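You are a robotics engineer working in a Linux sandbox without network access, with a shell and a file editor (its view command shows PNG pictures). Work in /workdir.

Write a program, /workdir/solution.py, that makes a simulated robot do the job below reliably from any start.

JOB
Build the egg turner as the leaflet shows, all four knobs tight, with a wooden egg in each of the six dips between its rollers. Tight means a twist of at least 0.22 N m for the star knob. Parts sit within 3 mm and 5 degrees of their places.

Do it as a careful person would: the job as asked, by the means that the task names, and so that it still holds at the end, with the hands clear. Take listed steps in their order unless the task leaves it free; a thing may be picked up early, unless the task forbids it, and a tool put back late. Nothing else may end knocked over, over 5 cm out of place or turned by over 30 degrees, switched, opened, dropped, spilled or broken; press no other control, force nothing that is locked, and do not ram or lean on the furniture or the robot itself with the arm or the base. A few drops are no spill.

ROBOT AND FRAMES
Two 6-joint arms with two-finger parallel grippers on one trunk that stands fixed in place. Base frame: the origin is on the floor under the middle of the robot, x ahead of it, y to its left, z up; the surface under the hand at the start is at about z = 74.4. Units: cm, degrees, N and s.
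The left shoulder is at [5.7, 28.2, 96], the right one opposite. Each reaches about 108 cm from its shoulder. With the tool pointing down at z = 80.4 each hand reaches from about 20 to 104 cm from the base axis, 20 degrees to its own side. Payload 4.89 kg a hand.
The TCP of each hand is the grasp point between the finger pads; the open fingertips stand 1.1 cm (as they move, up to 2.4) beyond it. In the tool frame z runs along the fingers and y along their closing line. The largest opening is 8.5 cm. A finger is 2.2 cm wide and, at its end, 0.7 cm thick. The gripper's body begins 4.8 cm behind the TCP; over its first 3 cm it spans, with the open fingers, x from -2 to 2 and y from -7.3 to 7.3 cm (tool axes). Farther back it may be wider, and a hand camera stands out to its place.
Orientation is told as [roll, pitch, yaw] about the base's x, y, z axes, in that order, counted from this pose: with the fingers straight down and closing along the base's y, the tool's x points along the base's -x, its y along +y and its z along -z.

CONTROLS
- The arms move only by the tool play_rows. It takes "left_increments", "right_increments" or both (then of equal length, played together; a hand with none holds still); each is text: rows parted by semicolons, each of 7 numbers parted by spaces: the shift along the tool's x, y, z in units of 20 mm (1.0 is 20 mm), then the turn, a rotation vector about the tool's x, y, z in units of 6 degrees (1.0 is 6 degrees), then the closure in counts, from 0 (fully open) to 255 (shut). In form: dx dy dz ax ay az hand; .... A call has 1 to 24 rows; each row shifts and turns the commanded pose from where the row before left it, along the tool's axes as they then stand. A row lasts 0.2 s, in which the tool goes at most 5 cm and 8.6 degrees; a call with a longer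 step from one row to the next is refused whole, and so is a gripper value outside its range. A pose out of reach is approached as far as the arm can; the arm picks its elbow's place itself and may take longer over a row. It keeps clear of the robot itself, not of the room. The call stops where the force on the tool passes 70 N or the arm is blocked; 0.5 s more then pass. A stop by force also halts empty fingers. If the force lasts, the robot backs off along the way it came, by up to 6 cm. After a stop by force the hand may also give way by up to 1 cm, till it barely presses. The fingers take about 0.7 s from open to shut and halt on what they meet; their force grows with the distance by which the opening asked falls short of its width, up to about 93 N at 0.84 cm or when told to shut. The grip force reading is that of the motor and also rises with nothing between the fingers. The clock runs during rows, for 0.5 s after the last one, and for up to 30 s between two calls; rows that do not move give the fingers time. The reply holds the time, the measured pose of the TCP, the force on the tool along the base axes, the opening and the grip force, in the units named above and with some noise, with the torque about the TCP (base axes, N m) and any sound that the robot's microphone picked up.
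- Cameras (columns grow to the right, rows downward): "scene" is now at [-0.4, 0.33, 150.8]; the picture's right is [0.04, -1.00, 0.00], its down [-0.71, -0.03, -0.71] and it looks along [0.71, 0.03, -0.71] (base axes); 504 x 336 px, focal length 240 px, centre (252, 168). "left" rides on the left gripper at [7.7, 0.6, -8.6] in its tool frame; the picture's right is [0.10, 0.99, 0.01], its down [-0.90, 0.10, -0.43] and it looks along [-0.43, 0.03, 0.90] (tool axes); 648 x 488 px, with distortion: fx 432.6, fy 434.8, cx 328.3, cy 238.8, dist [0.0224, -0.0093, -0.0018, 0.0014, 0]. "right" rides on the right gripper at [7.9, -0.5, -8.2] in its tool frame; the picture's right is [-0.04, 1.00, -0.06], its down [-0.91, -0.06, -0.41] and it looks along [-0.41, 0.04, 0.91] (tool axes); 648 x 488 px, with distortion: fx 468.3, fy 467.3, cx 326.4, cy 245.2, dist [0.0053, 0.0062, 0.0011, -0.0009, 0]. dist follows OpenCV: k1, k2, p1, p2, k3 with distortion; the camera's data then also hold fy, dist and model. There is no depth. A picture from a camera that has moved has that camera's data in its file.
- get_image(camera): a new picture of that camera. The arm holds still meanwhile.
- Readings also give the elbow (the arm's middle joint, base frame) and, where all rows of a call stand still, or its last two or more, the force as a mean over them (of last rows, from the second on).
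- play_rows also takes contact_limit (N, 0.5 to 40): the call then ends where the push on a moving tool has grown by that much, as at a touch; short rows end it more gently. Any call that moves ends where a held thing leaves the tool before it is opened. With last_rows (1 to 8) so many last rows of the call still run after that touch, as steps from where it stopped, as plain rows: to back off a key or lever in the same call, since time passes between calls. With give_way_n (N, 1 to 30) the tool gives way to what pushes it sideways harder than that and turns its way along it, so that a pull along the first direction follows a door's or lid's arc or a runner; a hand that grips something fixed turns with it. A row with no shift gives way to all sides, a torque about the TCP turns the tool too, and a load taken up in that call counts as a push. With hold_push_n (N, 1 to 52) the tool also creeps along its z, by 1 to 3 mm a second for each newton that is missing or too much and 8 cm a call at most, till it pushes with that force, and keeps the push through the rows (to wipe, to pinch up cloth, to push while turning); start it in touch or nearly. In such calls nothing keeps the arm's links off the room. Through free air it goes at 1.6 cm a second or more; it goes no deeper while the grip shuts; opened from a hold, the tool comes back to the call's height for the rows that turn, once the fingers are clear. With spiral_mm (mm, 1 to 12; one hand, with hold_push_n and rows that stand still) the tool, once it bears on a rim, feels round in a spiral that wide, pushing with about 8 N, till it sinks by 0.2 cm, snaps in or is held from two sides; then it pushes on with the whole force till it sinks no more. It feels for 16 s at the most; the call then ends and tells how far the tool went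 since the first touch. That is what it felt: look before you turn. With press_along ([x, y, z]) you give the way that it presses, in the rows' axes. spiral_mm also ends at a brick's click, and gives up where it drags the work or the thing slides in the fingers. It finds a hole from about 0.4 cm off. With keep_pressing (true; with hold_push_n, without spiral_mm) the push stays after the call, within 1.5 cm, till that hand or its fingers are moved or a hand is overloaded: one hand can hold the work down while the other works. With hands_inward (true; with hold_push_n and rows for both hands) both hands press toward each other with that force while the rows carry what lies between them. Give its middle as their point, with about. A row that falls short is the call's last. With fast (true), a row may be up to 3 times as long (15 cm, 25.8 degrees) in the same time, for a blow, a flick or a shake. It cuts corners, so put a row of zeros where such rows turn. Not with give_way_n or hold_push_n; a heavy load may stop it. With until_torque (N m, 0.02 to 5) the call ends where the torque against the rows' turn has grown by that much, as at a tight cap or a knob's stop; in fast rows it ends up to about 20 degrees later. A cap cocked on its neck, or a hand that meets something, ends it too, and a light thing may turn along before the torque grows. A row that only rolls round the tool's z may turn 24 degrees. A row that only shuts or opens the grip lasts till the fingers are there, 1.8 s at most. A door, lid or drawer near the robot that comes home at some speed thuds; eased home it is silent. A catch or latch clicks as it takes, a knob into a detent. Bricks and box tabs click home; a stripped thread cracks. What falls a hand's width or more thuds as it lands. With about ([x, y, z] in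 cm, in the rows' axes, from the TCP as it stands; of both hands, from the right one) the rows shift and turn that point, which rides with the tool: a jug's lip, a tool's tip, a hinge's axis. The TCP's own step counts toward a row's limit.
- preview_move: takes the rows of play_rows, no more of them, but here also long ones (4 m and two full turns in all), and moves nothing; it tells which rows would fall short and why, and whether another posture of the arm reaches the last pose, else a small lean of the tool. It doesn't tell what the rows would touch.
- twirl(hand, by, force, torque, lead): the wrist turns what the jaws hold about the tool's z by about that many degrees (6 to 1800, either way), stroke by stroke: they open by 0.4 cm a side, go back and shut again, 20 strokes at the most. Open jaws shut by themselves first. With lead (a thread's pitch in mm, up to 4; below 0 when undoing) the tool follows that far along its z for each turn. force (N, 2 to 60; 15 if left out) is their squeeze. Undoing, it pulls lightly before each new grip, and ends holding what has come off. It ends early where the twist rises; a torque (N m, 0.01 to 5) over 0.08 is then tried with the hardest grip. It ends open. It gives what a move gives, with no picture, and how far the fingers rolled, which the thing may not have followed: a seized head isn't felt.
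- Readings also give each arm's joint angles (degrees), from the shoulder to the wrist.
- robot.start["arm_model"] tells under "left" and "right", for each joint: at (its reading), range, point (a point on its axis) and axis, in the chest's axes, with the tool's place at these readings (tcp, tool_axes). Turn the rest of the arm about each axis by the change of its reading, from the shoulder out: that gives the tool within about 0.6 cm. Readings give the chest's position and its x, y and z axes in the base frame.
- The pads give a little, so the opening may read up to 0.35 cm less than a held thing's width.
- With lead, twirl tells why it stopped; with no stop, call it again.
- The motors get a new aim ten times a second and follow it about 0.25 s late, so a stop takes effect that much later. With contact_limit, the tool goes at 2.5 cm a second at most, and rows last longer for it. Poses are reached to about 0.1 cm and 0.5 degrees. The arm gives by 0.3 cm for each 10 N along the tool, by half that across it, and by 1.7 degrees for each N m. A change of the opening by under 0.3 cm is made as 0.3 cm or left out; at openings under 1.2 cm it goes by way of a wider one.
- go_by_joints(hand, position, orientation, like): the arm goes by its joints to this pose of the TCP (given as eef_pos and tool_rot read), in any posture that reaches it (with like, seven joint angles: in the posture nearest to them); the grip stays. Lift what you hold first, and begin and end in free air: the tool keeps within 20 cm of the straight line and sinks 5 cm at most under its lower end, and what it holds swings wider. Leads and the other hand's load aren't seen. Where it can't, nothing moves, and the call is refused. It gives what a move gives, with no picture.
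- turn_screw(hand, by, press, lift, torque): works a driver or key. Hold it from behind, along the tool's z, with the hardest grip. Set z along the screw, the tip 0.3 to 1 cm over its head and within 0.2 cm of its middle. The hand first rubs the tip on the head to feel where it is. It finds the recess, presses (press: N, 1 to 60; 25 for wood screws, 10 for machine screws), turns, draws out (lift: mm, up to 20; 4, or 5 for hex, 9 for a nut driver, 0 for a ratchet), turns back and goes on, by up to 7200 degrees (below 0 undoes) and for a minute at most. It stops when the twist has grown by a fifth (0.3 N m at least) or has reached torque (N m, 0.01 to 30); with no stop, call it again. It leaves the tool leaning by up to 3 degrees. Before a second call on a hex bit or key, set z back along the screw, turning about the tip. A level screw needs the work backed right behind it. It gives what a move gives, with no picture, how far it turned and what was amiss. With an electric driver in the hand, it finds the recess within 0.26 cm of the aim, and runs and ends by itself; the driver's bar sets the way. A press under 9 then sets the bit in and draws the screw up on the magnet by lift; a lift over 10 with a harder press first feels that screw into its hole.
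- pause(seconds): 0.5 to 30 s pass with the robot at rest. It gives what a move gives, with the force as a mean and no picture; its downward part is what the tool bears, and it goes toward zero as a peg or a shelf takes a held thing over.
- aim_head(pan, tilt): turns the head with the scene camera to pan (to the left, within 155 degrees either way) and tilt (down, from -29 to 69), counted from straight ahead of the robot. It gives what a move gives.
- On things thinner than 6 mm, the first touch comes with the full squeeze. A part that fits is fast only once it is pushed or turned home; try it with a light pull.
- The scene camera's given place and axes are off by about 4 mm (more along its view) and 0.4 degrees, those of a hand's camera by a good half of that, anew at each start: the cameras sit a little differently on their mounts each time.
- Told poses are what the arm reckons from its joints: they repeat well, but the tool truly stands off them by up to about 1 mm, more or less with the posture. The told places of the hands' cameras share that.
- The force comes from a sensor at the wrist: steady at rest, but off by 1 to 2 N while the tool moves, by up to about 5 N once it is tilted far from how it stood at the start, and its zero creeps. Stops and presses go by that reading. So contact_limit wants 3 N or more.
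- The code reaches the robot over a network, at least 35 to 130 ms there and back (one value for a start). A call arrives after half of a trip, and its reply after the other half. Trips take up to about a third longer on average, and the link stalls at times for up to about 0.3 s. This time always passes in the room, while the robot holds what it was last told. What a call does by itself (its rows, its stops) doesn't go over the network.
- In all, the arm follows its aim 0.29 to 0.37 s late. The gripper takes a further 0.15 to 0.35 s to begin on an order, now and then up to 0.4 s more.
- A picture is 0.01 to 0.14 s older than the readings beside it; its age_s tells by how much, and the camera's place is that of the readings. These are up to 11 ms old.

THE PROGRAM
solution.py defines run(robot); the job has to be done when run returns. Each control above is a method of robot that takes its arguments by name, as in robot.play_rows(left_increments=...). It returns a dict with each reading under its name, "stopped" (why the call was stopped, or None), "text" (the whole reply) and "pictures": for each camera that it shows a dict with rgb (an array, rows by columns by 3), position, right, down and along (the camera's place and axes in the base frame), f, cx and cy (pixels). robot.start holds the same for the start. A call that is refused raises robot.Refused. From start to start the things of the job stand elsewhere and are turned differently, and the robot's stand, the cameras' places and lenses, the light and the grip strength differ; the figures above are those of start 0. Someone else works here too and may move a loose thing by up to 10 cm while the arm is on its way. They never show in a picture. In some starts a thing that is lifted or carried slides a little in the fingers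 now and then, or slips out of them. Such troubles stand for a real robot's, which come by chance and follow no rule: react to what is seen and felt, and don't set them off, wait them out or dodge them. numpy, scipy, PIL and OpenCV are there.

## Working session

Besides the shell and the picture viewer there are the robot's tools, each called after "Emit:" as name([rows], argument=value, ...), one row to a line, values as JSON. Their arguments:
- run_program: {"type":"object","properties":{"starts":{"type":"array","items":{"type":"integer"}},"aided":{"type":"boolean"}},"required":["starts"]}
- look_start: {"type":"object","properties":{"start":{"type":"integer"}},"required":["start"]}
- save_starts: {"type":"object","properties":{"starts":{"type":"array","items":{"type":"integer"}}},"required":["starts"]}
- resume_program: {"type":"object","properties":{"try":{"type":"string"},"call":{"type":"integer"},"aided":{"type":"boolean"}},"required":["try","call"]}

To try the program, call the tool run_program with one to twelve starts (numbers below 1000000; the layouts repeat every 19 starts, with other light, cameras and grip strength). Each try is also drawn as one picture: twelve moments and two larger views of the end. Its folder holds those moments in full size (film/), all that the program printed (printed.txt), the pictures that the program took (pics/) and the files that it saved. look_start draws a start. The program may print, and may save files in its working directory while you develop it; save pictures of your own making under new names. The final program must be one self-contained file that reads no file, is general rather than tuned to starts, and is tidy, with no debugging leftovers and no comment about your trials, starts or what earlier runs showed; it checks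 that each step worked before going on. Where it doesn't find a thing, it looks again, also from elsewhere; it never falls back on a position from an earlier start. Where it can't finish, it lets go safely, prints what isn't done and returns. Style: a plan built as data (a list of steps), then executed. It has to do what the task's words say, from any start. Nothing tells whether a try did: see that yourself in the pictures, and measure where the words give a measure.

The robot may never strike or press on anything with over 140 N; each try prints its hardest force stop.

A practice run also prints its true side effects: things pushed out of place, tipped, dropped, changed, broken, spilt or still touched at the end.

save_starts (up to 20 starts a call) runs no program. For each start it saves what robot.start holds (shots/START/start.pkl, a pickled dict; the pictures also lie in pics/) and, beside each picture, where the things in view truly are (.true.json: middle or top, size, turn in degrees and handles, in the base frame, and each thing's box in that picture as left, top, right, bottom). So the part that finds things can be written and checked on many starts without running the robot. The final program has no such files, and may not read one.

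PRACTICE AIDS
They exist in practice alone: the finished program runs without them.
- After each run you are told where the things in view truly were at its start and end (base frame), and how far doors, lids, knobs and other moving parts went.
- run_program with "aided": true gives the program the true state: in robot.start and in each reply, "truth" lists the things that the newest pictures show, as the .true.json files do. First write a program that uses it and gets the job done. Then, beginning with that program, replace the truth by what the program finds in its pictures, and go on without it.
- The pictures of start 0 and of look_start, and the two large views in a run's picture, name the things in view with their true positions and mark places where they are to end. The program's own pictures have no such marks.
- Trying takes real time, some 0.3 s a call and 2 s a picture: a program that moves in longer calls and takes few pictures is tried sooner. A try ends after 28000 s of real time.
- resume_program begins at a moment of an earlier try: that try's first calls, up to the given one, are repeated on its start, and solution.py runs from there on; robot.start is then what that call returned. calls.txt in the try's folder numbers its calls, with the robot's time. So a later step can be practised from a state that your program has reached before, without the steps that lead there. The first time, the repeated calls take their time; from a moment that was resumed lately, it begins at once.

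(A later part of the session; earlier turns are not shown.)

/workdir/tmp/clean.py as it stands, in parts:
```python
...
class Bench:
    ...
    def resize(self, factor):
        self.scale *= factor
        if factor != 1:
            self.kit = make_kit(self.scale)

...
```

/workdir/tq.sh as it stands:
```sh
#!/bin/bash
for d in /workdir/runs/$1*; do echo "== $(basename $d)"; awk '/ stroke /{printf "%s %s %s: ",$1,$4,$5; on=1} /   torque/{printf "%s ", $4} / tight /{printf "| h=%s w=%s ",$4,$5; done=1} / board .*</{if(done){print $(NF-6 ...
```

```bash
cd /workdir && ./tq.sh 040 | awk '/^==/{print;next}{n=split($0,a," \\| "); m=split(a[1],w," "); s=w[1]" "w[2]" "w[3]" n="m" ..."; for(i=(m>12?m-8:4);i<=m;i++) s=s" "w[i]; print s" | "a[2]}'
```

```text
== 040_start152
c332 left 25: n=16 ... .10 stop .19 .21 .25 .35 .28 .42 .39 | h=.03 w=2.57 <-.03 .01 .18>
c485 left 25: n=16 ... .15 .16 .14 .17 .31 .35 .35 .38 .39 | h=.04 w=2.57 <-.05 .02 .10>
c702 right 25: n=16 ... .14 .16 .17 .22 .26 .27 .30 .33 .44 | h=-.01 w=2.57 <.01 .11 -.01>
c921 right 25: n=16 ... .14 .18 .19 .25 .25 .31 .31 .38 .44 | h=.03 w=2.57 <.03 .05 -.17>
== 040_start154
c352 left 17: n=15 ... .00 -.01 stop .18 .28 .29 .48 .38 .52 | h=.06 w=2.72 <.12 .03 .10>
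c532 left 25: n=16 ... .15 .13 .26 .32 .04 .41 .28 .40 .35 | h=.06 w=2.76 <.02 .01 .02>
c692 right 9: n=55 ... stop .01 .01 .08 .04 stop .25 .02 -.0 | 
c1155 right 25: n=14 ... .07 .07 .15 .26 .32 .15 .35 .43 .34 | h=.11 w=2.76 <-.09 .10 -.32>
== 040_start155
c340 left 25: n=18 ... .26 .33 .25 .13 .18 .23 .23 .47 .77 | h=.04 w=2.84 <.10 -.08 .14>
c510 left 25: n=22 ... stop .23 -.12 .39 .49 .23 .38 .28 .27 | h=.01 w=2.84 <-.02 -.09 -.25>
c707 right 9: n=53 ... .02 .04 -.00 stop .01 .03 .03 .06 st | 
c1180 right 25: n=18 ... -.12 .08 .16 .14 .14 .10 .52 .64 .39 | h=.08 w=2.84 <-.11 -.04 -.30>
== 040_start158
c389 left 25: n=17 ... stop -.03 .07 .08 .29 .21 .11 .54 .61 | h=.09 w=2.75 <-.04 .06 -.07>
c582 left 25: n=16 ... -.03 stop -.08 .24 .15 .19 .42 .42 .58 | h=.13 w=2.75 <-.02 .02 .11>
c751 right 25: n=17 ... stop .12 .14 .18 .30 .33 .29 .39 .52 | h=.08 w=2.75 <.04 .13 -.24>
c908 right 25: n=15 ... .12 .05 stop .17 .17 .28 .40 .42 .37 | h=.13 w=2.75 <.03 .04 -.23>
== 040_start159
c475 left 9: n=40 ... .11 .26 .22 .21 .14 .32 .29 .50 .55 | h=.05 w=2.53 <.04 -.01 .03>
c847 left 25: n=13 ... .04 .16 .12 .25 .25 .26 .28 .43 .28 | h=.22 w=2.49 <.00 .08 .13>
c995 right 9: n=15 ... .16 .00 .15 .26 .18 .33 .31 .34 .36 | h=.03 w=2.49 <-.02 .01 -.30>
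c1262 right 25: n=15 ... .13 .05 .10 .16 .14 .39 .31 .38 .39 | h=-.02 w=2.49 <.02 .00 -.05>
== 040_start160
c335 left 25: n=17 ... .14 .15 .02 .07 .31 .45 .30 .51 .75 | h=.12 w=2.72 <-.07 -.03 .33>
c484 left 25: n=16 ... .03 stop .06 -.07 .32 .26 .42 .43 .41 | h=.06 w=2.72 <-.09 .00 .19>
c625 right 17: n=17 ... .07 .38 -.06 .13 .22 .34 .23 .44 .51 | h=.06 w=2.68 <.05 -.05 -.92>
c814 right 25: n=17 ... stop .11 .02 .22 -.03 .59 .21 .43 .40 | h=.06 w=2.68 <.01 .04 -.36>
== 040_start164
c334 left 9: n=14 ... .06 .06 .14 .16 .27 .31 .33 .33 .45 | h=-.04 w=2.52 <-.02 -.01 .08>
c573 left 25: n=15 ... .15 .19 .19 .18 .27 .34 .33 .36 .44 | h=.00 w=2.52 <-.03 -.02 -.02>
c712 right 9: n=14 ... .20 .11 .19 .23 .18 .27 .38 .40 .45 | h=-.02 w=2.52 <.09 -.05 -.31>
c1120 right 25: n=14 ... .15 .17 .18 .23 .25 .30 .35 .39 .39 | h=.05 w=2.52 <.00 -.06 -.20>
== 040_start166
c365 left 25: n=18 ... .02 .18 .23 .25 .34 -.07 .57 .39 .53 | h=-.01 w=2.44 <.09 -.04 -.05>
c534 left 25: n=19 ... .06 .19 .09 .15 .36 .37 .35 .17 .45 | h=-.00 w=2.44 <.15 .01 .22>
c721 right 9: n=39 ... .04 .10 .24 .39 .10 .44 .16 .31 .47 | h=.06 w=2.48 <.04 .01 -.31>
c1092 right 25: n=19 ... .05 .23 .31 .24 .36 .11 .25 .43 .45 | h=-.06 w=2.44 <-.03 -.00 -.16>
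== 040_start167
c334 left 9: n=15 ... .10 .14 -.15 .29 .12 .31 .10 .57 .40 | h=-.05 w=2.51 <-.14 -.02 .26>
c624 left 25: n=15 ... .04 -.02 stop .03 .21 .38 .20 .35 .59 | h=.05 w=2.51 <-.03 -.06 .03>
c776 right 9: n=15 ... .06 .08 .04 stop .02 .40 .44 .49 .31 | h=.09 w=2.51 <-.03 .02 -.24>
c1048 right 25: n=17 ... stop -.04 .20 .25 .19 .35 .47 .18 .44 | h=.05 w=2.51 <.07 .01 -.21>
== 040_start168
c332 left 17: n=17 ... .09 .21 .06 .37 .28 .30 .29 .30 .40 | h=.05 w=2.60 <-.05 .09 .05>
c532 left 25: n=16 ... .10 .16 .10 .18 .30 .27 .52 .35 .46 | h=.02 w=2.60 <-.07 .01 .23>
c686 right 17: n=16 ... .08 stop .10 .14 .29 .37 .39 .33 .43 | h=.01 w=2.60 <.03 .02 -.21>
c928 right 25: n=16 ... .09 stop .19 .20 .28 .34 .33 .39 .47 | h=-.00 w=2.60 <.02 .01 -.23>
== 040_start169
c332 left 17: n=16 ... .05 stop .19 .08 .25 .32 .32 .28 .52 | h=.09 w=2.73 <-.05 .13 .07>
c512 left 25: n=16 ... .15 .19 .18 .22 .19 .37 .29 .43 .57 | h=.09 w=2.73 <-.07 -.02 .21>
c671 right 25: n=14 ... .05 .12 .10 .07 .26 .25 .34 .35 .56 | h=-.01 w=2.73 <.10 .03 -.32>
c823 right 25: n=15 ... -.00 .02 stop .11 .33 .28 .34 .37 .41 | h=.17 w=2.73 <-.01 .02 -.29>
== 040_start170
c335 left 25: n=16 ... .14 .20 .12 .20 .23 .26 .28 .32 .48 | h=-.01 w=2.41 <-.05 .02 .13>
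c486 left 25: n=15 ... .15 .14 .13 .20 .20 .32 .40 .32 .35 | h=.01 w=2.45 <-.03 .03 .12>
c634 right 9: n=17 ... .30 .13 .31 .11 .28 .44 .29 .24 .53 | h=-.02 w=2.45 <.02 -.12 -.76>
c878 right 25: n=16 ... .03 stop .26 .19 .22 .24 .27 .42 .41 | h=-.03 w=2.45 <.03 .01 -.17>
```

```bash
cd /workdir && for s in 154 155; do awk '/stroke right 9/{p=1;printf "%s\n",$0} p&&/torque/{printf "%s ",$4} p&&/ tight |Setback/{print "\n"$0;p=0}' runs/040_start$s/printed.txt | cut -c1-900; done; echo; awk '/^c4[0-9][0-9] /' runs/040_start159/printed.txt | grep -v "seat roller" | cut -c1-130 | head -24; echo ...; awk '/hold knob/{n++} n==1' runs/040_start159/printed.txt | grep -E "hold|felt|touch|pull|in hand" | cut -c1-100 | head -50
```

```text
c692 v88 stroke right 9 <-0.85 0.00 3.36 | 0.00 -30.00 0.00> 1.11 0.90
stop 0.22 0.22 0.20 0.02 0.02 0.07 0.10 stop 0.22 0.21 0.01 -0.03 -0.01 0.05 stop 0.23 0.19 0.06 0.03 0.05 0.07 stop 0.02 0.01 0.04 0.12 0.08 0.07 0.13 0.15 0.12 0.18 0.19 0.20 0.21 0.22 0.23 0.24 -0.02 0.01 0.04 0.07 stop 0.01 0.01 0.08 0.04 stop 0.25 0.02 -0.00 0.05 0.07 stop 0.26 0.27 0.22 0.22 0.34 0.04 0.36 0.60 
c1094 v90 tight 0.22 2.72 0.02
c707 v88 stroke right 9 <-0.72 0.42 3.39 | 0.00 -30.00 -30.00> 3.15 0.90

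Setback: the knob could not be gripped.
c762 v101 stroke right 9 <-0.42 0.73 3.41 | 0.00 -30.00 -60.00> 1.00 0.90
stop -0.01 0.01 0.06 0.07 stop -0.04 -0.01 0.04 0.08 stop -0.01 -0.03 0.03 0.04 stop 0.23 0.02 0.02 0.07 0.08 stop 0.02 0.03 0.01 0.06 stop 0.01 -0.00 0.04 0.07 stop 0.01 0.02 0.06 0.06 stop 0.04 0.02 0.04 -0.00 stop 0.01 0.03 0.03 0.06 stop 0.13 0.29 0.22 0.24 -0.21 0.00 0.05 -0.18 stop 0.77 0.82 0.35 
c1137 v103 tight 0.20 2.84 0.03

c400 v81 in hand 0.98 24 <0.01 0.00 -0.00 | 0.00 0.00 0.00>
c404 v81 felt 0.86
c405 v81 touch 0.91
c407 v81 pull 0.10 0.98
c409 v81 pull 0.20 1.33
c411 v81 pull 0.30 1.15
c413 v81 pull 0.60 1.30
c419 v83 in hand 0.87 23 <0.01 -0.02 -0.03 | -0.00 0.00 -0.00>
c419 v83 board 0.95 0.97 42 <-0.00 0.00 0.00 | 0.00 0.00 0.01>
c422 v84 in hand 0.95 24 <0.01 0.00 -0.00 | -0.00 0.00 0.00>
c426 v84 felt 0.95
c427 v84 touch 0.97
c429 v84 pull 0.10 1.53
c431 v84 pull 0.20 1.55
c433 v84 pull 0.30 2.03
c440 v85 board 0.94 0.93 327 <0.06 0.04 0.00 | 0.00 0.00 0.06>
c440 v85    seat knob [13.50 -9.70] True 0.99 48 <-0.22 0.49 1.00 | 0.00 0.00 -1.21>
c440 v85 == CHECKPOINT take_stock knob clock 711.20 01:22
c466 v93 board 0.94 0.94 628 <0.01 -0.03 0.00 | 0.00 0.00 -0.02>
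c475 v96 board 0.92 0.92 941 <0.01 -0.01 0.00 | 0.00 0.00 0.05>
c475 v96    seat knob [-13.50 6.90] False 0.04 133 <-0.30 0.30 -0.04 | 0.00 0.00 27.91>
c475 v96    seat knob [-13.50 -9.70] False 0.05 43 <0.32 -0.20 0.01 | 0.00 0.00 -1.07>
c475 v96    seat knob [13.50 6.90] False 0.07 132 <-0.53 0.33 -0.53 | 0.00 0.00 56.60>
c475 v96    seat knob [13.50 -9.70] False 0.96 87 <-0.00 -0.01 0.57 | 0.00 0.00 0.25>
...
c378 v76 hold knob [13.50 -9.70 6.50 0] left <0.35 0.60 3.28 | 0.00 -24.00 -120.00> 1.86 None
c391 v78 pull 0.60 -0.10
c397 v80 in hand 0.83 24 <-0.07 -0.01 -0.09 | -0.00 0.00 0.00>
c400 v81 in hand 0.98 24 <0.01 0.00 -0.00 | 0.00 0.00 0.00>
c404 v81 felt 0.86
c405 v81 touch 0.91
c407 v81 pull 0.10 0.98
c409 v81 pull 0.20 1.33
c411 v81 pull 0.30 1.15
c413 v81 pull 0.60 1.30
c419 v83 in hand 0.87 23 <0.01 -0.02 -0.03 | -0.00 0.00 -0.00>
c422 v84 in hand 0.95 24 <0.01 0.00 -0.00 | -0.00 0.00 0.00>
c426 v84 felt 0.95
c427 v84 touch 0.97
c429 v84 pull 0.10 1.53
c431 v84 pull 0.20 1.55
c433 v84 pull 0.30 2.03
```

```bash
cd /workdir && awk '/hold knob/{n++} n>=4&&n<=5' runs/040_start164/printed.txt | grep -E "hold|felt|touch|pull|in hand|board|Setback|width" | cut -c1-100 | head -75; python3 - <<'E'
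import cv2,glob,numpy as np
L=[]
for r in sorted(glob.glob('/workdir/runs/040_*')):
    f=sorted(glob.glob(r+'/pics/*.png'))[-1]; im=cv2.imread(f)[::-1,::-1]; im=cv2.resize(im,(486,366),interpolation=cv2.INTER_AREA); cv2.putText(im,r[-3:],(5,25),0,.8,(0,255,255),2); L.append(im)
cv2.imwrite('/workdir/tmp/a.png',np.vstack([np.hstack(L[i:i+4]) for i in range(0,12,4)]))
E
```

```text
c891 v91 hold knob [13.50 -9.70 6.50 0] right <0.00 0.00 3.44 | 0.00 0.00 0.00> 0.11 None
c901 v93 width 2.48 2.54
c903 v93 pull 0.60 0.59
c909 v95 in hand 0.50 20 <0.02 0.01 0.01 | 0.00 0.00 -0.00>
c909 v95 board 0.92 0.93 107 <-0.00 0.00 0.00 | 0.00 0.00 -0.07>
c912 v96 in hand 0.58 20 <-0.01 0.01 -0.00 | 0.00 0.00 -0.00>
c916 v96 felt 0.51
c917 v96 touch 0.68
c919 v96 pull 0.10 0.98
c921 v96 pull 0.20 1.00
c923 v96 pull 0.30 1.07
c925 v96 pull 0.60 0.69
c931 v98 in hand 0.55 20 <0.01 0.02 0.00 | 0.00 0.00 0.00>
c931 v98 board 0.93 0.93 109 <0.01 -0.01 0.00 | 0.00 0.00 -0.07>
c934 v99 in hand 0.54 20 <0.01 0.00 0.00 | 0.00 0.00 0.00>
c938 v99 felt 0.78
c939 v99 touch 0.78
c941 v99 pull 0.10 0.34
c943 v99 pull 0.20 0.40
c945 v99 pull 0.30 0.48
c947 v99 pull 0.60 0.84
c953 v101 in hand 0.50 20 <-0.01 0.01 -0.00 | -0.00 0.00 -0.00>
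c953 v101 board 0.91 0.86 107 <-0.01 0.01 0.00 | 0.00 0.00 -0.02>
c956 v102 in hand 0.56 20 <0.02 -0.00 0.00 | -0.00 0.00 -0.00>
c960 v102 felt 0.73
c961 v102 touch 0.66
c963 v102 pull 0.10 0.40
c965 v102 pull 0.20 0.55
c967 v102 pull 0.30 0.80
c969 v102 pull 0.60 0.79
c975 v104 in hand 0.50 20 <-0.02 -0.01 -0.00 | 0.00 0.00 -0.00>
c975 v104 board 0.93 0.95 107 <0.02 0.00 0.00 | 0.00 0.00 0.01>
c978 v105 in hand 0.50 20 <-0.01 -0.00 -0.00 | 0.00 0.00 -0.00>
c982 v105 felt 0.78
c983 v105 touch 0.84
c985 v105 pull 0.10 0.36
c987 v105 pull 0.20 0.50
c989 v105 pull 0.30 0.57
c991 v105 pull 0.60 1.01
c997 v107 in hand 0.52 20 <0.00 -0.01 -0.00 | 0.00 0.00 -0.00>
c997 v107 board 0.93 0.97 103 <-0.01 -0.00 0.00 | 0.00 0.00 -0.01>
c1000 v108 in hand 0.49 20 <-0.01 0.01 -0.00 | 0.00 0.00 -0.00>
c1004 v108 felt 0.79
c1005 v108 touch 0.84
c1007 v108 pull 0.10 0.49
c1009 v108 pull 0.20 0.66
c1011 v108 pull 0.30 0.91
c1013 v108 pull 0.60 1.06
c1019 v110 in hand 0.55 20 <-0.00 -0.01 -0.00 | 0.00 0.00 -0.00>
c1019 v110 board 0.93 0.95 108 <-0.00 0.00 0.00 | 0.00 0.00 -0.00>
c1022 v111 in hand 0.49 20 <0.02 0.01 0.00 | 0.00 0.00 -0.00>
c1026 v111 felt 0.85
c1027 v111 touch 0.81
c1029 v111 pull 0.10 0.35
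c1031 v111 pull 0.20 0.37
c1033 v111 pull 0.30 0.43
c1035 v111 pull 0.60 0.59
Setback: the knob does not go into its seat.
c1066 v119 board 0.93 0.92 462 <0.04 -0.02 0.00 | 0.00 0.00 0.04>
c1075 v122 board 0.90 0.89 610 <0.00 0.03 0.00 | 0.00 0.00 0.04>
c1085 v125 hold knob [13.50 -9.70 6.50 0] right <0.00 0.00 3.44 | 0.00 0.00 0.00> 0.11 None
c1095 v127 width 2.48 2.54
c1097 v127 pull 0.60 0.70
c1103 v129 in hand 0.50 20 <-0.03 0.03 -0.00 | 0.00 0.00 0.00>
c1103 v129 board 0.93 0.92 103 <-0.02 -0.01 0.00 | 0.00 0.00 -0.07>
c1106 v130 in hand 0.55 20 <0.05 -0.00 0.00 | 0.00 0.00 0.00>
c1110 v130 felt 0.53
c1111 v130 touch 0.51
c1113 v130 pull 0.10 2.70
c1120 v131 board 0.95 0.96 220 <0.00 -0.06 0.00 | 0.00 0.00 -0.02>
c1129 v133 board 0.92 0.88 162 <0.00 0.00 0.00 | 0.00 0.00 0.06>
c1135 v133 width 2.48 2.54
c1220 v134 board 0.95 0.94 221 <0.00 -0.06 0.00 | 0.00 0.00 -0.20>
c1220 v134 hold bar [0 9.40 6.20 0] left <-0.00 0.75 3.88 | -0.00 -24.00 -90.00> 4.17 None
c1231 v136 width 1.48 1.55
```

View /workdir/tmp/a.png

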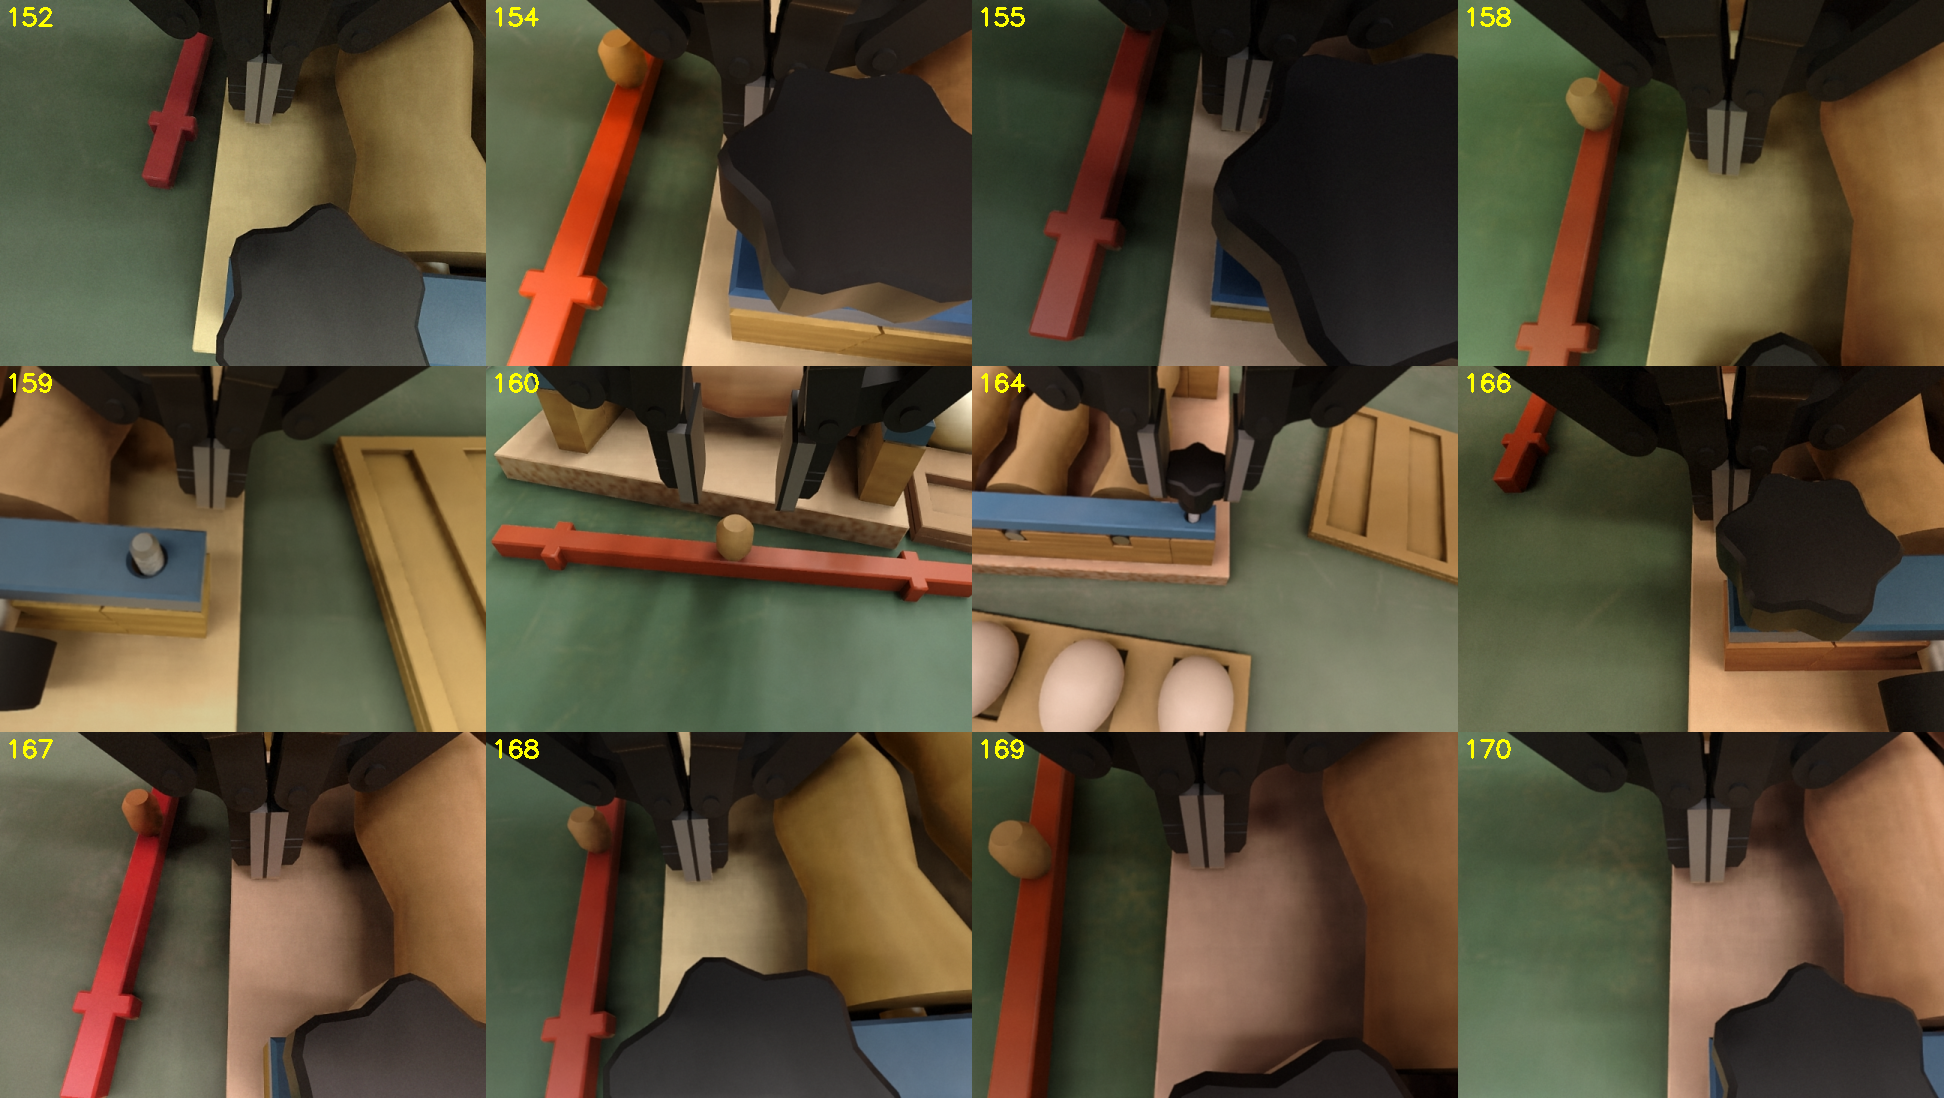

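```bash
cd /workdir && grep -n "torque" runs/040_start154/printed.txt | awk -F: '{print $2}' | awk '{c=substr($1,2)+0} c>692&&c<1095{printf "%s:%s ",$1,$4}'; echo; awk '{c=substr($1,2)+0} c>=868&&c<=975' runs/040_start154/log.txt | awk 'NR%2==0' | cut -c1-175
```

```text
c724:stop c728:0.22 c732:0.22 c736:0.20 c743:0.02 c747:0.02 c751:0.07 c755:0.10 c768:stop c772:0.22 c776:0.21 c783:0.01 c787:-0.03 c791:-0.01 c795:0.05 c808:stop c812:0.23 c816:0.19 c823:0.06 c827:0.03 c831:0.05 c835:0.07 c844:stop c851:0.02 c855:0.01 c859:0.04 c863:0.12 c867:0.08 c871:0.07 c875:0.13 c879:0.15 c883:0.12 c887:0.18 c891:0.19 c895:0.20 c899:0.21 c903:0.22 c907:0.23 c911:0.24 c918:-0.02 c922:0.01 c926:0.04 c930:0.07 c947:stop c954:0.01 c958:0.01 c962:0.08 c966:0.04 c1015:stop c1019:0.25 c1026:0.02 c1030:-0.00 c1034:0.05 c1038:0.07 c1059:stop c1063:0.26 c1067:0.27 c1071:0.22 c1075:0.22 c1079:0.34 c1086:0.04 c1090:0.36 c1094:0.60 
c869 1567.8 pause r 1 [96.51 -4.83 84.94] [-0.10 -30.30 13.10] F [1.68 -3.33 1.87] T [0.08 -0.14 0.04] w 2.72 57.3 other [-4.60 0.90 15.30] 
c871 1570.4 pause r 1 [96.51 -4.83 84.94] [-0.20 -30.30 13.10] F [1.67 -3.34 1.86] T [0.05 -0.18 0.04] w 2.72 57.1 other [-4.10 1.00 14.60] 
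c873 1572.5 pause r 1 [96.50 -4.78 84.94] [-0.10 -30.30 9.30] F [1.62 -3.40 2.13] T [0.13 -0.10 0.09] w 2.72 56.7 other [-3.90 0.90 14.40] 
c875 1574.8 pause r 1 [96.50 -4.78 84.94] [-0.10 -30.30 9.30] F [1.59 -3.40 2.14] T [0.15 -0.12 0.09] w 2.72 56.7 other [-4.40 0.80 14.70] 
c877 1576.9 pause r 1 [96.48 -4.70 84.94] [-0.10 -30.30 5.40] F [1.64 -3.53 1.62] T [0.11 -0.11 0.12] w 2.72 56.8 other [-4.10 0.90 14.70] 
c879 1579.2 pause r 1 [96.48 -4.70 84.94] [-0.10 -30.30 5.40] F [1.61 -3.53 1.60] T [0.10 -0.12 0.11] w 2.72 56.7 other [-4.10 0.90 14.60] 
c881 1581.4 pause r 1 [96.47 -4.66 84.92] [-0.10 -30.30 1.70] F [2.56 -3.74 2.02] T [0.12 -0.02 0.09] w 2.72 56.8 other [-4.30 0.80 14.80] 
c883 1583.8 pause r 1 [96.47 -4.66 84.92] [-0.10 -30.30 1.70] F [2.49 -3.80 2.01] T [0.13 -0.05 0.09] w 2.72 56.7 other [-4.30 0.80 14.70] 
c885 1586.0 pause r 1 [96.48 -4.59 84.92] [-0.10 -30.30 -2.10] F [2.36 -3.29 2.70] T [0.17 -0.07 0.14] w 2.72 56.4 other [-4.40 0.40 14.90] 
c887 1588.3 pause r 1 [96.48 -4.59 84.92] [-0.10 -30.40 -2.10] F [2.34 -3.31 2.71] T [0.19 -0.09 0.16] w 2.72 57.3 other [-4.20 0.50 14.90] 
c889 1590.4 pause r 1 [96.50 -4.55 84.95] [-0.10 -30.30 -5.80] F [1.58 -3.66 1.85] T [0.18 -0.18 0.17] w 2.72 56.9 other [-4.40 0.70 14.70] 
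c891 1592.8 pause r 1 [96.50 -4.55 84.95] [-0.10 -30.30 -5.80] F [1.55 -3.66 1.89] T [0.15 -0.14 0.14] w 2.72 56.7 other [-4.30 1.10 14.80] 
c893 1594.9 pause r 1 [96.49 -4.49 84.91] [-0.10 -30.40 -9.60] F [2.17 -4.22 3.05] T [0.16 -0.19 0.16] w 2.72 57.3 other [-3.60 0.70 13.90] 
c895 1597.2 pause r 1 [96.48 -4.49 84.91] [-0.10 -30.40 -9.60] F [2.04 -4.23 3.06] T [0.16 -0.20 0.15] w 2.72 56.9 other [-4.10 0.70 14.10] 
c897 1599.3 pause r 1 [96.50 -4.44 84.91] [0.00 -30.20 -13.30] F [0.95 -4.91 1.97] T [0.05 -0.36 0.19] w 2.72 57.3 other [-4.00 0.80 14.40] 
c899 1601.8 pause r 1 [96.50 -4.44 84.91] [0.00 -30.20 -13.30] F [1.03 -4.85 1.98] T [0.04 -0.36 0.17] w 2.72 57.6 other [-4.20 0.60 14.60] 
c901 1603.9 pause r 1 [96.51 -4.38 84.92] [-0.10 -30.30 -16.90] F [1.95 -4.01 3.19] T [0.27 -0.06 0.19] w 2.72 57.2 other [-4.30 0.80 14.80] 
c903 1606.3 pause r 1 [96.51 -4.38 84.92] [-0.10 -30.30 -16.90] F [1.89 -4.02 3.17] T [0.26 -0.11 0.19] w 2.72 57.0 other [-4.30 0.60 14.70] 
c905 1608.4 pause r 1 [96.53 -4.33 84.92] [0.00 -30.40 -20.70] F [2.37 -4.34 3.13] T [0.28 -0.01 0.21] w 2.72 56.9 other [-4.50 0.70 15.30] 
c907 1610.7 pause r 1 [96.53 -4.33 84.92] [-0.10 -30.40 -20.70] F [2.30 -4.37 3.14] T [0.25 -0.04 0.19] w 2.72 57.4 other [-3.70 0.50 14.40] 
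c909 1612.8 pause r 1 [96.55 -4.27 84.94] [0.00 -30.20 -24.60] F [1.12 -5.79 3.09] T [0.10 -0.35 0.20] w 2.72 56.7 other [-4.00 0.50 14.70] 
c911 1615.2 pause r 1 [96.55 -4.27 84.94] [0.00 -30.20 -24.60] F [1.23 -5.70 3.08] T [0.14 -0.33 0.21] w 2.72 56.9 other [-3.90 0.40 14.40] 
c913 1618.9 play_ r 5 fast=True [96.59 -5.01 84.99] [-0.20 -30.00 35.30] F [-1.60 0.10 -0.10] T [0.01 -0.26 -0.03] w 3.96 0.1 other [-5.00 1.70 15.40] 
c915 1621.4 play_ r 1 [96.61 -5.10 84.92] [-0.10 -30.20 31.60] F [0.60 -3.00 0.80] T [-0.23 -0.29 -0.06] w 2.72 46.7 other [-4.10 0.60 14.70] 
c917 1623.8 pause r 1 [96.61 -5.10 84.92] [-0.10 -30.20 31.60] F [0.30 -2.83 0.96] T [-0.18 -0.31 -0.05] w 2.72 46.9 other [-4.20 0.50 14.70] 
c919 1625.9 play_ r 1 [96.59 -5.04 84.93] [-0.20 -30.20 27.70] F [1.20 -4.00 0.50] T [0.05 -0.19 -0.01] w 2.72 47.3 other [-4.30 0.80 14.60] 
c921 1628.4 pause r 1 [96.59 -5.04 84.93] [-0.20 -30.20 27.70] F [0.93 -3.79 0.55] T [0.00 -0.18 -0.02] w 2.72 46.7 other [-4.10 0.90 14.90] 
c923 1630.5 play_ r 1 [96.57 -4.99 84.92] [-0.20 -30.20 24.30] F [1.50 -4.50 0.90] T [0.10 -0.16 0.00] w 2.72 46.8 other [-4.20 0.60 14.70] 
c925 1632.8 pause r 1 [96.57 -4.99 84.92] [-0.20 -30.20 24.30] F [1.11 -4.29 0.83] T [0.08 -0.21 0.01] w 2.72 46.9 other [-4.10 0.80 15.00] 
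c927 1634.9 play_ r 1 [96.53 -4.95 84.93] [-0.10 -30.20 20.60] F [1.10 -4.30 1.20] T [0.12 -0.23 0.05] w 2.72 46.7 other [-3.90 0.20 15.00] 
c929 1637.2 pause r 1 [96.53 -4.95 84.93] [-0.10 -30.20 20.60] F [0.97 -3.91 1.24] T [0.11 -0.21 0.02] w 2.72 46.7 other [-3.90 0.50 15.00] 
c931 1640.4 play_ r 6 until=0.12 [96.58 -4.27 84.92] [0.00 -30.20 -24.60] F [3.10 -5.00 3.10] T [0.35 -0.01 0.22] w 2.72 46.7 other [-3.90 0.20 15.20] 
c933 1644.5 play_ r 5 fast=True [96.58 -5.02 84.97] [-0.10 -30.30 35.40] F [-1.50 0.20 -0.30] T [-0.01 -0.26 -0.03] w 4.0 0.1 other [-4.20 1.40 15.10] 
c935 1649.2 play_ r 8 until=0.12 [96.62 -4.29 84.86] [0.00 -30.20 -24.80] F [2.80 -4.10 1.70] T [0.10 -0.15 0.21] w 2.72 57.6 other [-3.70 0.30 14.80] 
c937 1652.8 play_ r 5 fast=True [96.63 -5.00 84.93] [0.20 -30.20 35.20] F [-1.70 -0.20 -0.20] T [0.06 -0.28 -0.03] w 3.96 0.0 other [-4.20 1.70 15.00] 
c939 1656.7 play_ r 8 until=0.12 [96.58 -4.28 84.83] [0.10 -30.20 -24.90] F [-2.50 -5.30 2.20] T [0.33 -0.13 0.19] w 2.72 46.0 other [-3.60 0.30 14.70] 
c941 1659.8 play_ r 5 fast=True [96.58 -4.98 84.91] [-0.10 -30.30 35.30] F [-1.70 -0.40 -0.50] T [0.12 -0.30 0.00] w 4.0 0.0 other [-4.70 1.70 15.40] 
c943 1663.7 play_ r 8 until=0.12 [96.62 -4.30 84.92] [0.00 -30.30 -24.80] F [1.20 -4.20 4.10] T [0.24 -0.16 0.20] w 2.72 46.0 other [-3.40 0.50 14.60] 
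c945 1667.3 play_ r 5 fast=True [96.62 -5.02 84.97] [0.00 -30.10 35.00] F [-2.00 0.20 0.30] T [0.00 -0.28 -0.05] w 4.0 0.2 other [-4.20 1.30 15.70] 
c947 1671.7 play_ r 8 until=0.12 [96.67 -4.33 84.81] [0.10 -30.10 -24.90] F [3.00 -2.30 1.50] T [0.39 -0.06 0.21] w 2.72 56.8 other [-4.20 0.40 15.20] row 8 (right hand): the 
c949 1674.8 play_ r 5 fast=True [96.56 -5.05 84.82] [0.10 -30.30 35.40] F [-2.10 -0.60 0.00] T [0.10 -0.32 -0.03] w 3.96 0.0 other [-4.50 1.40 15.50] 
c951 1677.3 play_ r 1 [96.65 -5.10 84.84] [0.10 -30.30 31.60] F [0.30 -1.80 1.10] T [0.07 -0.31 -0.01] w 2.72 46.5 other [-3.80 0.50 15.00] 
c953 1679.6 pause r 1 [96.65 -5.10 84.84] [0.10 -30.30 31.60] F [0.48 -1.64 0.94] T [0.07 -0.30 -0.01] w 2.72 46.5 other [-4.10 0.50 15.00] 
c955 1681.8 play_ r 1 [96.59 -5.04 84.86] [0.10 -30.30 27.80] F [1.30 -2.90 0.80] T [0.09 -0.21 -0.01] w 2.72 46.7 other [-4.00 0.60 14.90] 
c957 1684.1 pause r 1 [96.59 -5.04 84.86] [0.10 -30.30 27.70] F [1.13 -2.86 0.73] T [0.07 -0.26 -0.02] w 2.72 46.4 other [-4.20 0.90 14.90] 
c959 1686.2 play_ r 1 [96.57 -4.99 84.86] [0.10 -30.30 24.00] F [1.80 -3.60 1.30] T [0.15 -0.23 0.05] w 2.72 46.3 other [-4.10 0.70 15.00] 
c961 1688.6 pause r 1 [96.58 -4.97 84.83] [0.00 -30.30 23.90] F [1.74 -3.79 1.17] T [0.14 -0.24 0.05] w 2.72 46.6 other [-4.00 0.60 15.20] 
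c963 1690.8 play_ r 1 [96.56 -4.93 84.83] [0.10 -30.30 20.50] F [0.70 -2.10 1.50] T [0.07 -0.32 0.01] w 2.72 47.2 other [-4.10 0.80 15.00] 
c965 1693.1 pause r 1 [96.56 -4.93 84.83] [0.00 -30.30 20.50] F [0.68 -2.19 1.46] T [0.08 -0.30 0.01] w 2.72 46.8 other [-4.10 0.70 15.20] 
c967 1696.2 play_ r 6 until=0.12 [96.60 -4.31 84.82] [0.10 -30.30 -24.50] F [2.10 -5.20 1.20] T [0.30 -0.13 0.20] w 2.72 46.7 other [-3.90 0.20 15.20] 
c969 1699.4 play_ r 5 fast=True [96.57 -5.03 84.89] [-0.10 -30.20 35.20] F [-2.10 -0.30 -0.30] T [0.08 -0.32 -0.03] w 4.0 0.0 other [-4.90 1.40 15.70] 
c971 1703.3 play_ r 8 until=0.12 [96.61 -4.31 84.80] [0.10 -30.20 -24.60] F [1.30 -4.50 1.00] T [0.12 -0.18 0.22] w 2.72 46.8 other [-3.70 0.10 15.20] 
c973 1706.9 play_ r 5 fast=True [96.65 -5.06 84.91] [0.00 -30.30 35.10] F [-1.50 -0.60 -0.20] T [0.12 -0.26 0.00] w 4.0 0.1 other [-4.70 2.10 15.60] 
c975 1710.8 play_ r 8 until=0.12 [96.57 -4.29 84.80] [0.10 -30.20 -24.80] F [-2.30 -5.40 3.40] T [0.30 -0.14 0.15] w 2.72 46.7 other [-3.40 0.30 15.00] 
```

```bash
cd /workdir && awk '{c=substr($1,2)+0} (c>=910&&c<=914)||(c>=931&&c<=937)||(c>=1076&&c<=1097)' runs/040_start154/log.txt | cut -c1-135; echo; awk '{c=substr($1,2)+0} (c>=700&&c<=712)' runs/040_start154/log.txt | cut -c1-135
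```

```text
c910 1614.0 pause r 1 [96.55 -4.27 84.94] [0.00 -30.20 -24.60] F [1.17 -5.75 3.08] T [0.12 -0.34 0.21] w 2.72 57.1 other [-4.00 0.50 14
c911 1615.2 pause r 1 [96.55 -4.27 84.94] [0.00 -30.20 -24.60] F [1.23 -5.70 3.08] T [0.14 -0.33 0.21] w 2.72 56.9 other [-3.90 0.40 14
c912 1617.1 play_ r 1 [96.55 -4.30 84.91] [0.00 -30.30 -24.60] F [0.17 -2.50 1.36] T [0.25 -0.11 0.17] w 3.96 0.0 other [-3.90 0.60 14.
c913 1618.9 play_ r 5 fast=True [96.59 -5.01 84.99] [-0.20 -30.00 35.30] F [-1.60 0.10 -0.10] T [0.01 -0.26 -0.03] w 3.96 0.1 other [-5
c914 1620.5 play_ r 1 [96.65 -5.14 84.92] [-0.20 -30.10 35.30] F [-0.10 -2.50 -0.10] T [0.01 -0.34 -0.05] w 2.72 46.1 other [-4.10 0.30
c931 1640.4 play_ r 6 until=0.12 [96.58 -4.27 84.92] [0.00 -30.20 -24.60] F [3.10 -5.00 3.10] T [0.35 -0.01 0.22] w 2.72 46.7 other [-3
c932 1642.8 play_ r 1 [96.58 -4.27 84.88] [0.00 -30.10 -24.60] F [0.07 -2.26 1.21] T [0.26 -0.12 0.18] w 4.0 0.1 other [-4.10 0.50 15.0
c933 1644.5 play_ r 5 fast=True [96.58 -5.02 84.97] [-0.10 -30.30 35.40] F [-1.50 0.20 -0.30] T [-0.01 -0.26 -0.03] w 4.0 0.1 other [-4
c934 1646.6 play_ r 1 [96.69 -5.11 84.88] [-0.10 -30.20 35.30] F [-1.60 -3.10 1.00] T [0.12 -0.53 -0.03] w 2.72 57.0 other [-3.30 0.60 
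c935 1649.2 play_ r 8 until=0.12 [96.62 -4.29 84.86] [0.00 -30.20 -24.80] F [2.80 -4.10 1.70] T [0.10 -0.15 0.21] w 2.72 57.6 other [-3
c936 1651.0 play_ r 1 [96.62 -4.28 84.86] [0.00 -30.20 -24.80] F [0.21 -2.11 1.78] T [0.28 -0.04 0.17] w 3.96 0.0 other [-4.10 0.60 15.
c937 1652.8 play_ r 5 fast=True [96.63 -5.00 84.93] [0.20 -30.20 35.20] F [-1.70 -0.20 -0.20] T [0.06 -0.28 -0.03] w 3.96 0.0 other [-4
c1076 1873.7 play_ r 1 [96.61 -4.41 84.50] [-0.20 -30.10 -23.50] F [-3.20 -8.60 3.70] T [0.66 -0.68 0.61] w 2.72 47.2 other [-3.40 0.30
c1077 1874.8 pause r 1 [96.60 -4.40 84.49] [-0.20 -30.30 -23.90] F [0.11 -8.15 3.61] T [-0.32 0.61 0.36] w 2.72 47.3 other [-2.40 0.10 
c1078 1876.0 pause r 1 [96.60 -4.40 84.49] [-0.10 -30.30 -24.00] F [0.51 -7.69 3.95] T [-0.47 -0.38 0.45] w 2.72 46.4 other [-3.80 0.30
c1079 1877.2 pause r 1 [96.60 -4.39 84.49] [-0.10 -30.20 -24.10] F [0.28 -7.79 4.17] T [0.57 0.32 0.08] w 2.72 46.6 other [-1.70 0.90 1
c1080 1879.0 play_ r 1 [96.59 -4.36 84.41] [-0.10 -30.40 -24.00] F [-1.11 -3.28 1.76] T [0.33 -0.06 0.19] w 4.0 0.0 other [-3.20 0.80 1
c1081 1880.7 play_ r 5 fast=True [96.57 -5.03 84.58] [-0.10 -30.10 35.80] F [-2.40 -0.10 -0.60] T [0.08 -0.40 -0.05] w 4.0 0.1 other [-
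c1082 1882.3 play_ r 1 [96.68 -5.11 84.49] [0.00 -30.20 35.70] F [3.10 -2.30 -0.30] T [0.95 -0.11 0.26] w 2.72 46.2 other [-3.60 0.90 1
c1083 1883.5 play_ r 1 [96.66 -5.07 84.49] [-0.10 -30.30 32.70] F [0.70 -3.90 0.20] T [0.51 -0.81 0.45] w 2.72 46.3 other [-3.20 0.60 1
c1084 1884.7 pause r 1 [96.66 -5.07 84.49] [-0.10 -30.00 32.30] F [0.72 -2.61 1.05] T [-0.09 -0.85 0.15] w 2.72 45.9 other [-3.50 0.50 
c1085 1885.9 pause r 1 [96.66 -5.06 84.49] [-0.10 -30.00 32.10] F [0.82 -2.54 1.05] T [-0.42 0.03 -0.26] w 2.72 46.7 other [-2.50 0.40 
c1086 1887.0 pause r 1 [96.66 -5.06 84.49] [-0.10 -30.00 32.10] F [0.79 -2.62 1.07] T [0.24 0.15 0.10] w 2.72 45.7 other [-2.30 0.60 14
c1087 1888.0 play_ r 1 [96.63 -5.03 84.46] [-0.20 -30.10 29.20] F [3.10 -2.30 0.90] T [0.20 -0.05 0.49] w 2.72 46.0 other [-3.40 0.70 1
c1088 1889.1 pause r 1 [96.62 -5.02 84.46] [-0.30 -30.20 28.70] F [0.67 -3.24 1.38] T [0.74 -0.15 0.54] w 2.72 45.7 other [-2.40 1.30 1
c1089 1890.3 pause r 1 [96.62 -5.02 84.46] [-0.30 -30.20 28.60] F [0.65 -3.24 1.32] T [0.72 -0.05 0.47] w 2.72 46.0 other [-2.70 1.10 1
c1090 1891.5 pause r 1 [96.62 -5.02 84.46] [-0.30 -30.20 28.60] F [0.60 -3.22 1.34] T [-0.09 0.10 -0.06] w 2.72 46.5 other [-2.30 1.10 
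c1091 1892.4 play_ r 1 [96.60 -4.99 84.45] [-0.30 -30.30 25.40] F [0.50 -5.40 0.60] T [0.52 -0.84 0.67] w 2.72 46.3 other [-3.10 0.80 1
c1092 1893.6 pause r 1 [96.59 -4.99 84.45] [-0.20 -30.40 24.80] F [1.36 -4.32 1.09] T [0.87 -0.29 0.69] w 2.72 46.0 other [-3.10 1.10 1
c1093 1894.9 pause r 1 [96.59 -4.99 84.45] [-0.10 -30.50 24.60] F [0.84 -4.34 0.99] T [0.28 -0.87 0.46] w 2.72 46.2 other [-3.50 0.90 1
c1094 1896.0 pause r 1 [96.59 -4.99 84.45] [-0.10 -30.50 24.60] F [0.81 -4.37 0.98] T [0.55 -0.73 0.53] w 2.72 46.7 other [-3.70 1.00 1
c1095 1898.2 play_ r 1 [96.57 -5.01 84.49] [-0.20 -30.60 24.70] F [-1.05 -1.40 -0.50] T [0.19 -0.30 0.06] w 4.0 0.1 other [-3.00 0.70 1
c1096 1899.8 play_ r 4 [96.53 -4.93 88.46] [0.00 -30.20 24.60] F [-1.30 -0.50 -0.30] T [0.11 -0.24 0.03] w 4.0 0.0 other [-2.50 0.50 14
c1097 1901.9 play_ r 4 [96.56 -4.93 93.46] [0.00 -30.20 24.40] F [-1.90 -0.90 -0.60] T [0.17 -0.33 0.01] w 8.52 0.1 other [-3.00 0.50 1

c700 1326.0 pause r 1 [96.68 -5.18 96.30] [0.20 -30.30 35.30] F [-1.08 -0.27 -0.55] T [0.07 -0.21 -0.01] w 8.52 0.1 other [-4.60 2.30 1
c702 1329.4 play_ r 7 [96.63 -5.18 88.27] [0.10 -30.40 35.40] F [-1.00 -0.50 0.10] T [0.09 -0.18 0.01] w 3.96 0.1 other [-4.90 2.10 15.
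c703 1330.5 pause r 1 [96.64 -5.19 88.30] [0.10 -30.40 35.40] F [-1.06 -0.53 0.00] T [0.05 -0.18 0.00] w 3.96 0.1 other [-4.90 2.20 15.
c704 1331.7 pause r 1 [96.64 -5.19 88.29] [0.10 -30.40 35.40] F [-1.04 -0.52 0.03] T [0.07 -0.17 0.01] w 3.96 0.0 other [-4.60 2.20 15.
c705 1332.9 pause r 1 [96.64 -5.19 88.29] [0.10 -30.40 35.40] F [-1.07 -0.53 0.01] T [0.07 -0.18 0.01] w 3.96 0.0 other [-4.80 2.10 15.
c706 1335.5 play_ r 9 conta=6 [96.71 -5.16 85.23] [0.10 -30.40 35.40] F [-1.30 -0.70 -0.30] T [0.12 -0.24 0.01] w 3.96 0.2 other [-5.00
c707 1337.1 play_ r 1 [96.69 -5.10 85.18] [0.30 -30.00 35.30] F [-0.96 -0.16 -0.20] T [0.17 -0.27 0.04] w 2.76 49.3 other [-5.00 2.10 1
c708 1339.5 play_ r 8 until=0.12 [96.60 -4.18 85.14] [0.30 -29.80 -25.00] F [-1.90 1.30 1.50] T [0.44 -0.03 0.26] w 2.76 49.0 other [-5
c709 1342.1 play_ r 1 [96.69 -4.20 85.11] [0.40 -29.90 -25.10] F [-0.40 -1.69 0.96] T [0.28 -0.10 0.18] w 4.0 0.1 other [-4.60 2.10 15.
c710 1343.9 play_ r 5 fast=True [96.70 -5.09 85.19] [0.30 -30.10 35.00] F [-1.20 0.10 -0.90] T [0.06 -0.26 -0.03] w 4.0 0.0 other [-5.6
c711 1346.0 play_ r 1 [96.74 -5.05 85.15] [0.50 -30.30 34.90] F [0.10 0.00 -0.20] T [0.09 -0.25 0.00] w 2.72 56.7 other [-4.80 2.10 15.
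c712 1348.8 play_ r 8 until=0.12 [96.65 -4.21 85.11] [0.60 -30.10 -25.40] F [1.30 0.10 1.10] T [0.32 -0.11 0.22] w 2.72 57.8 other [-5.
```

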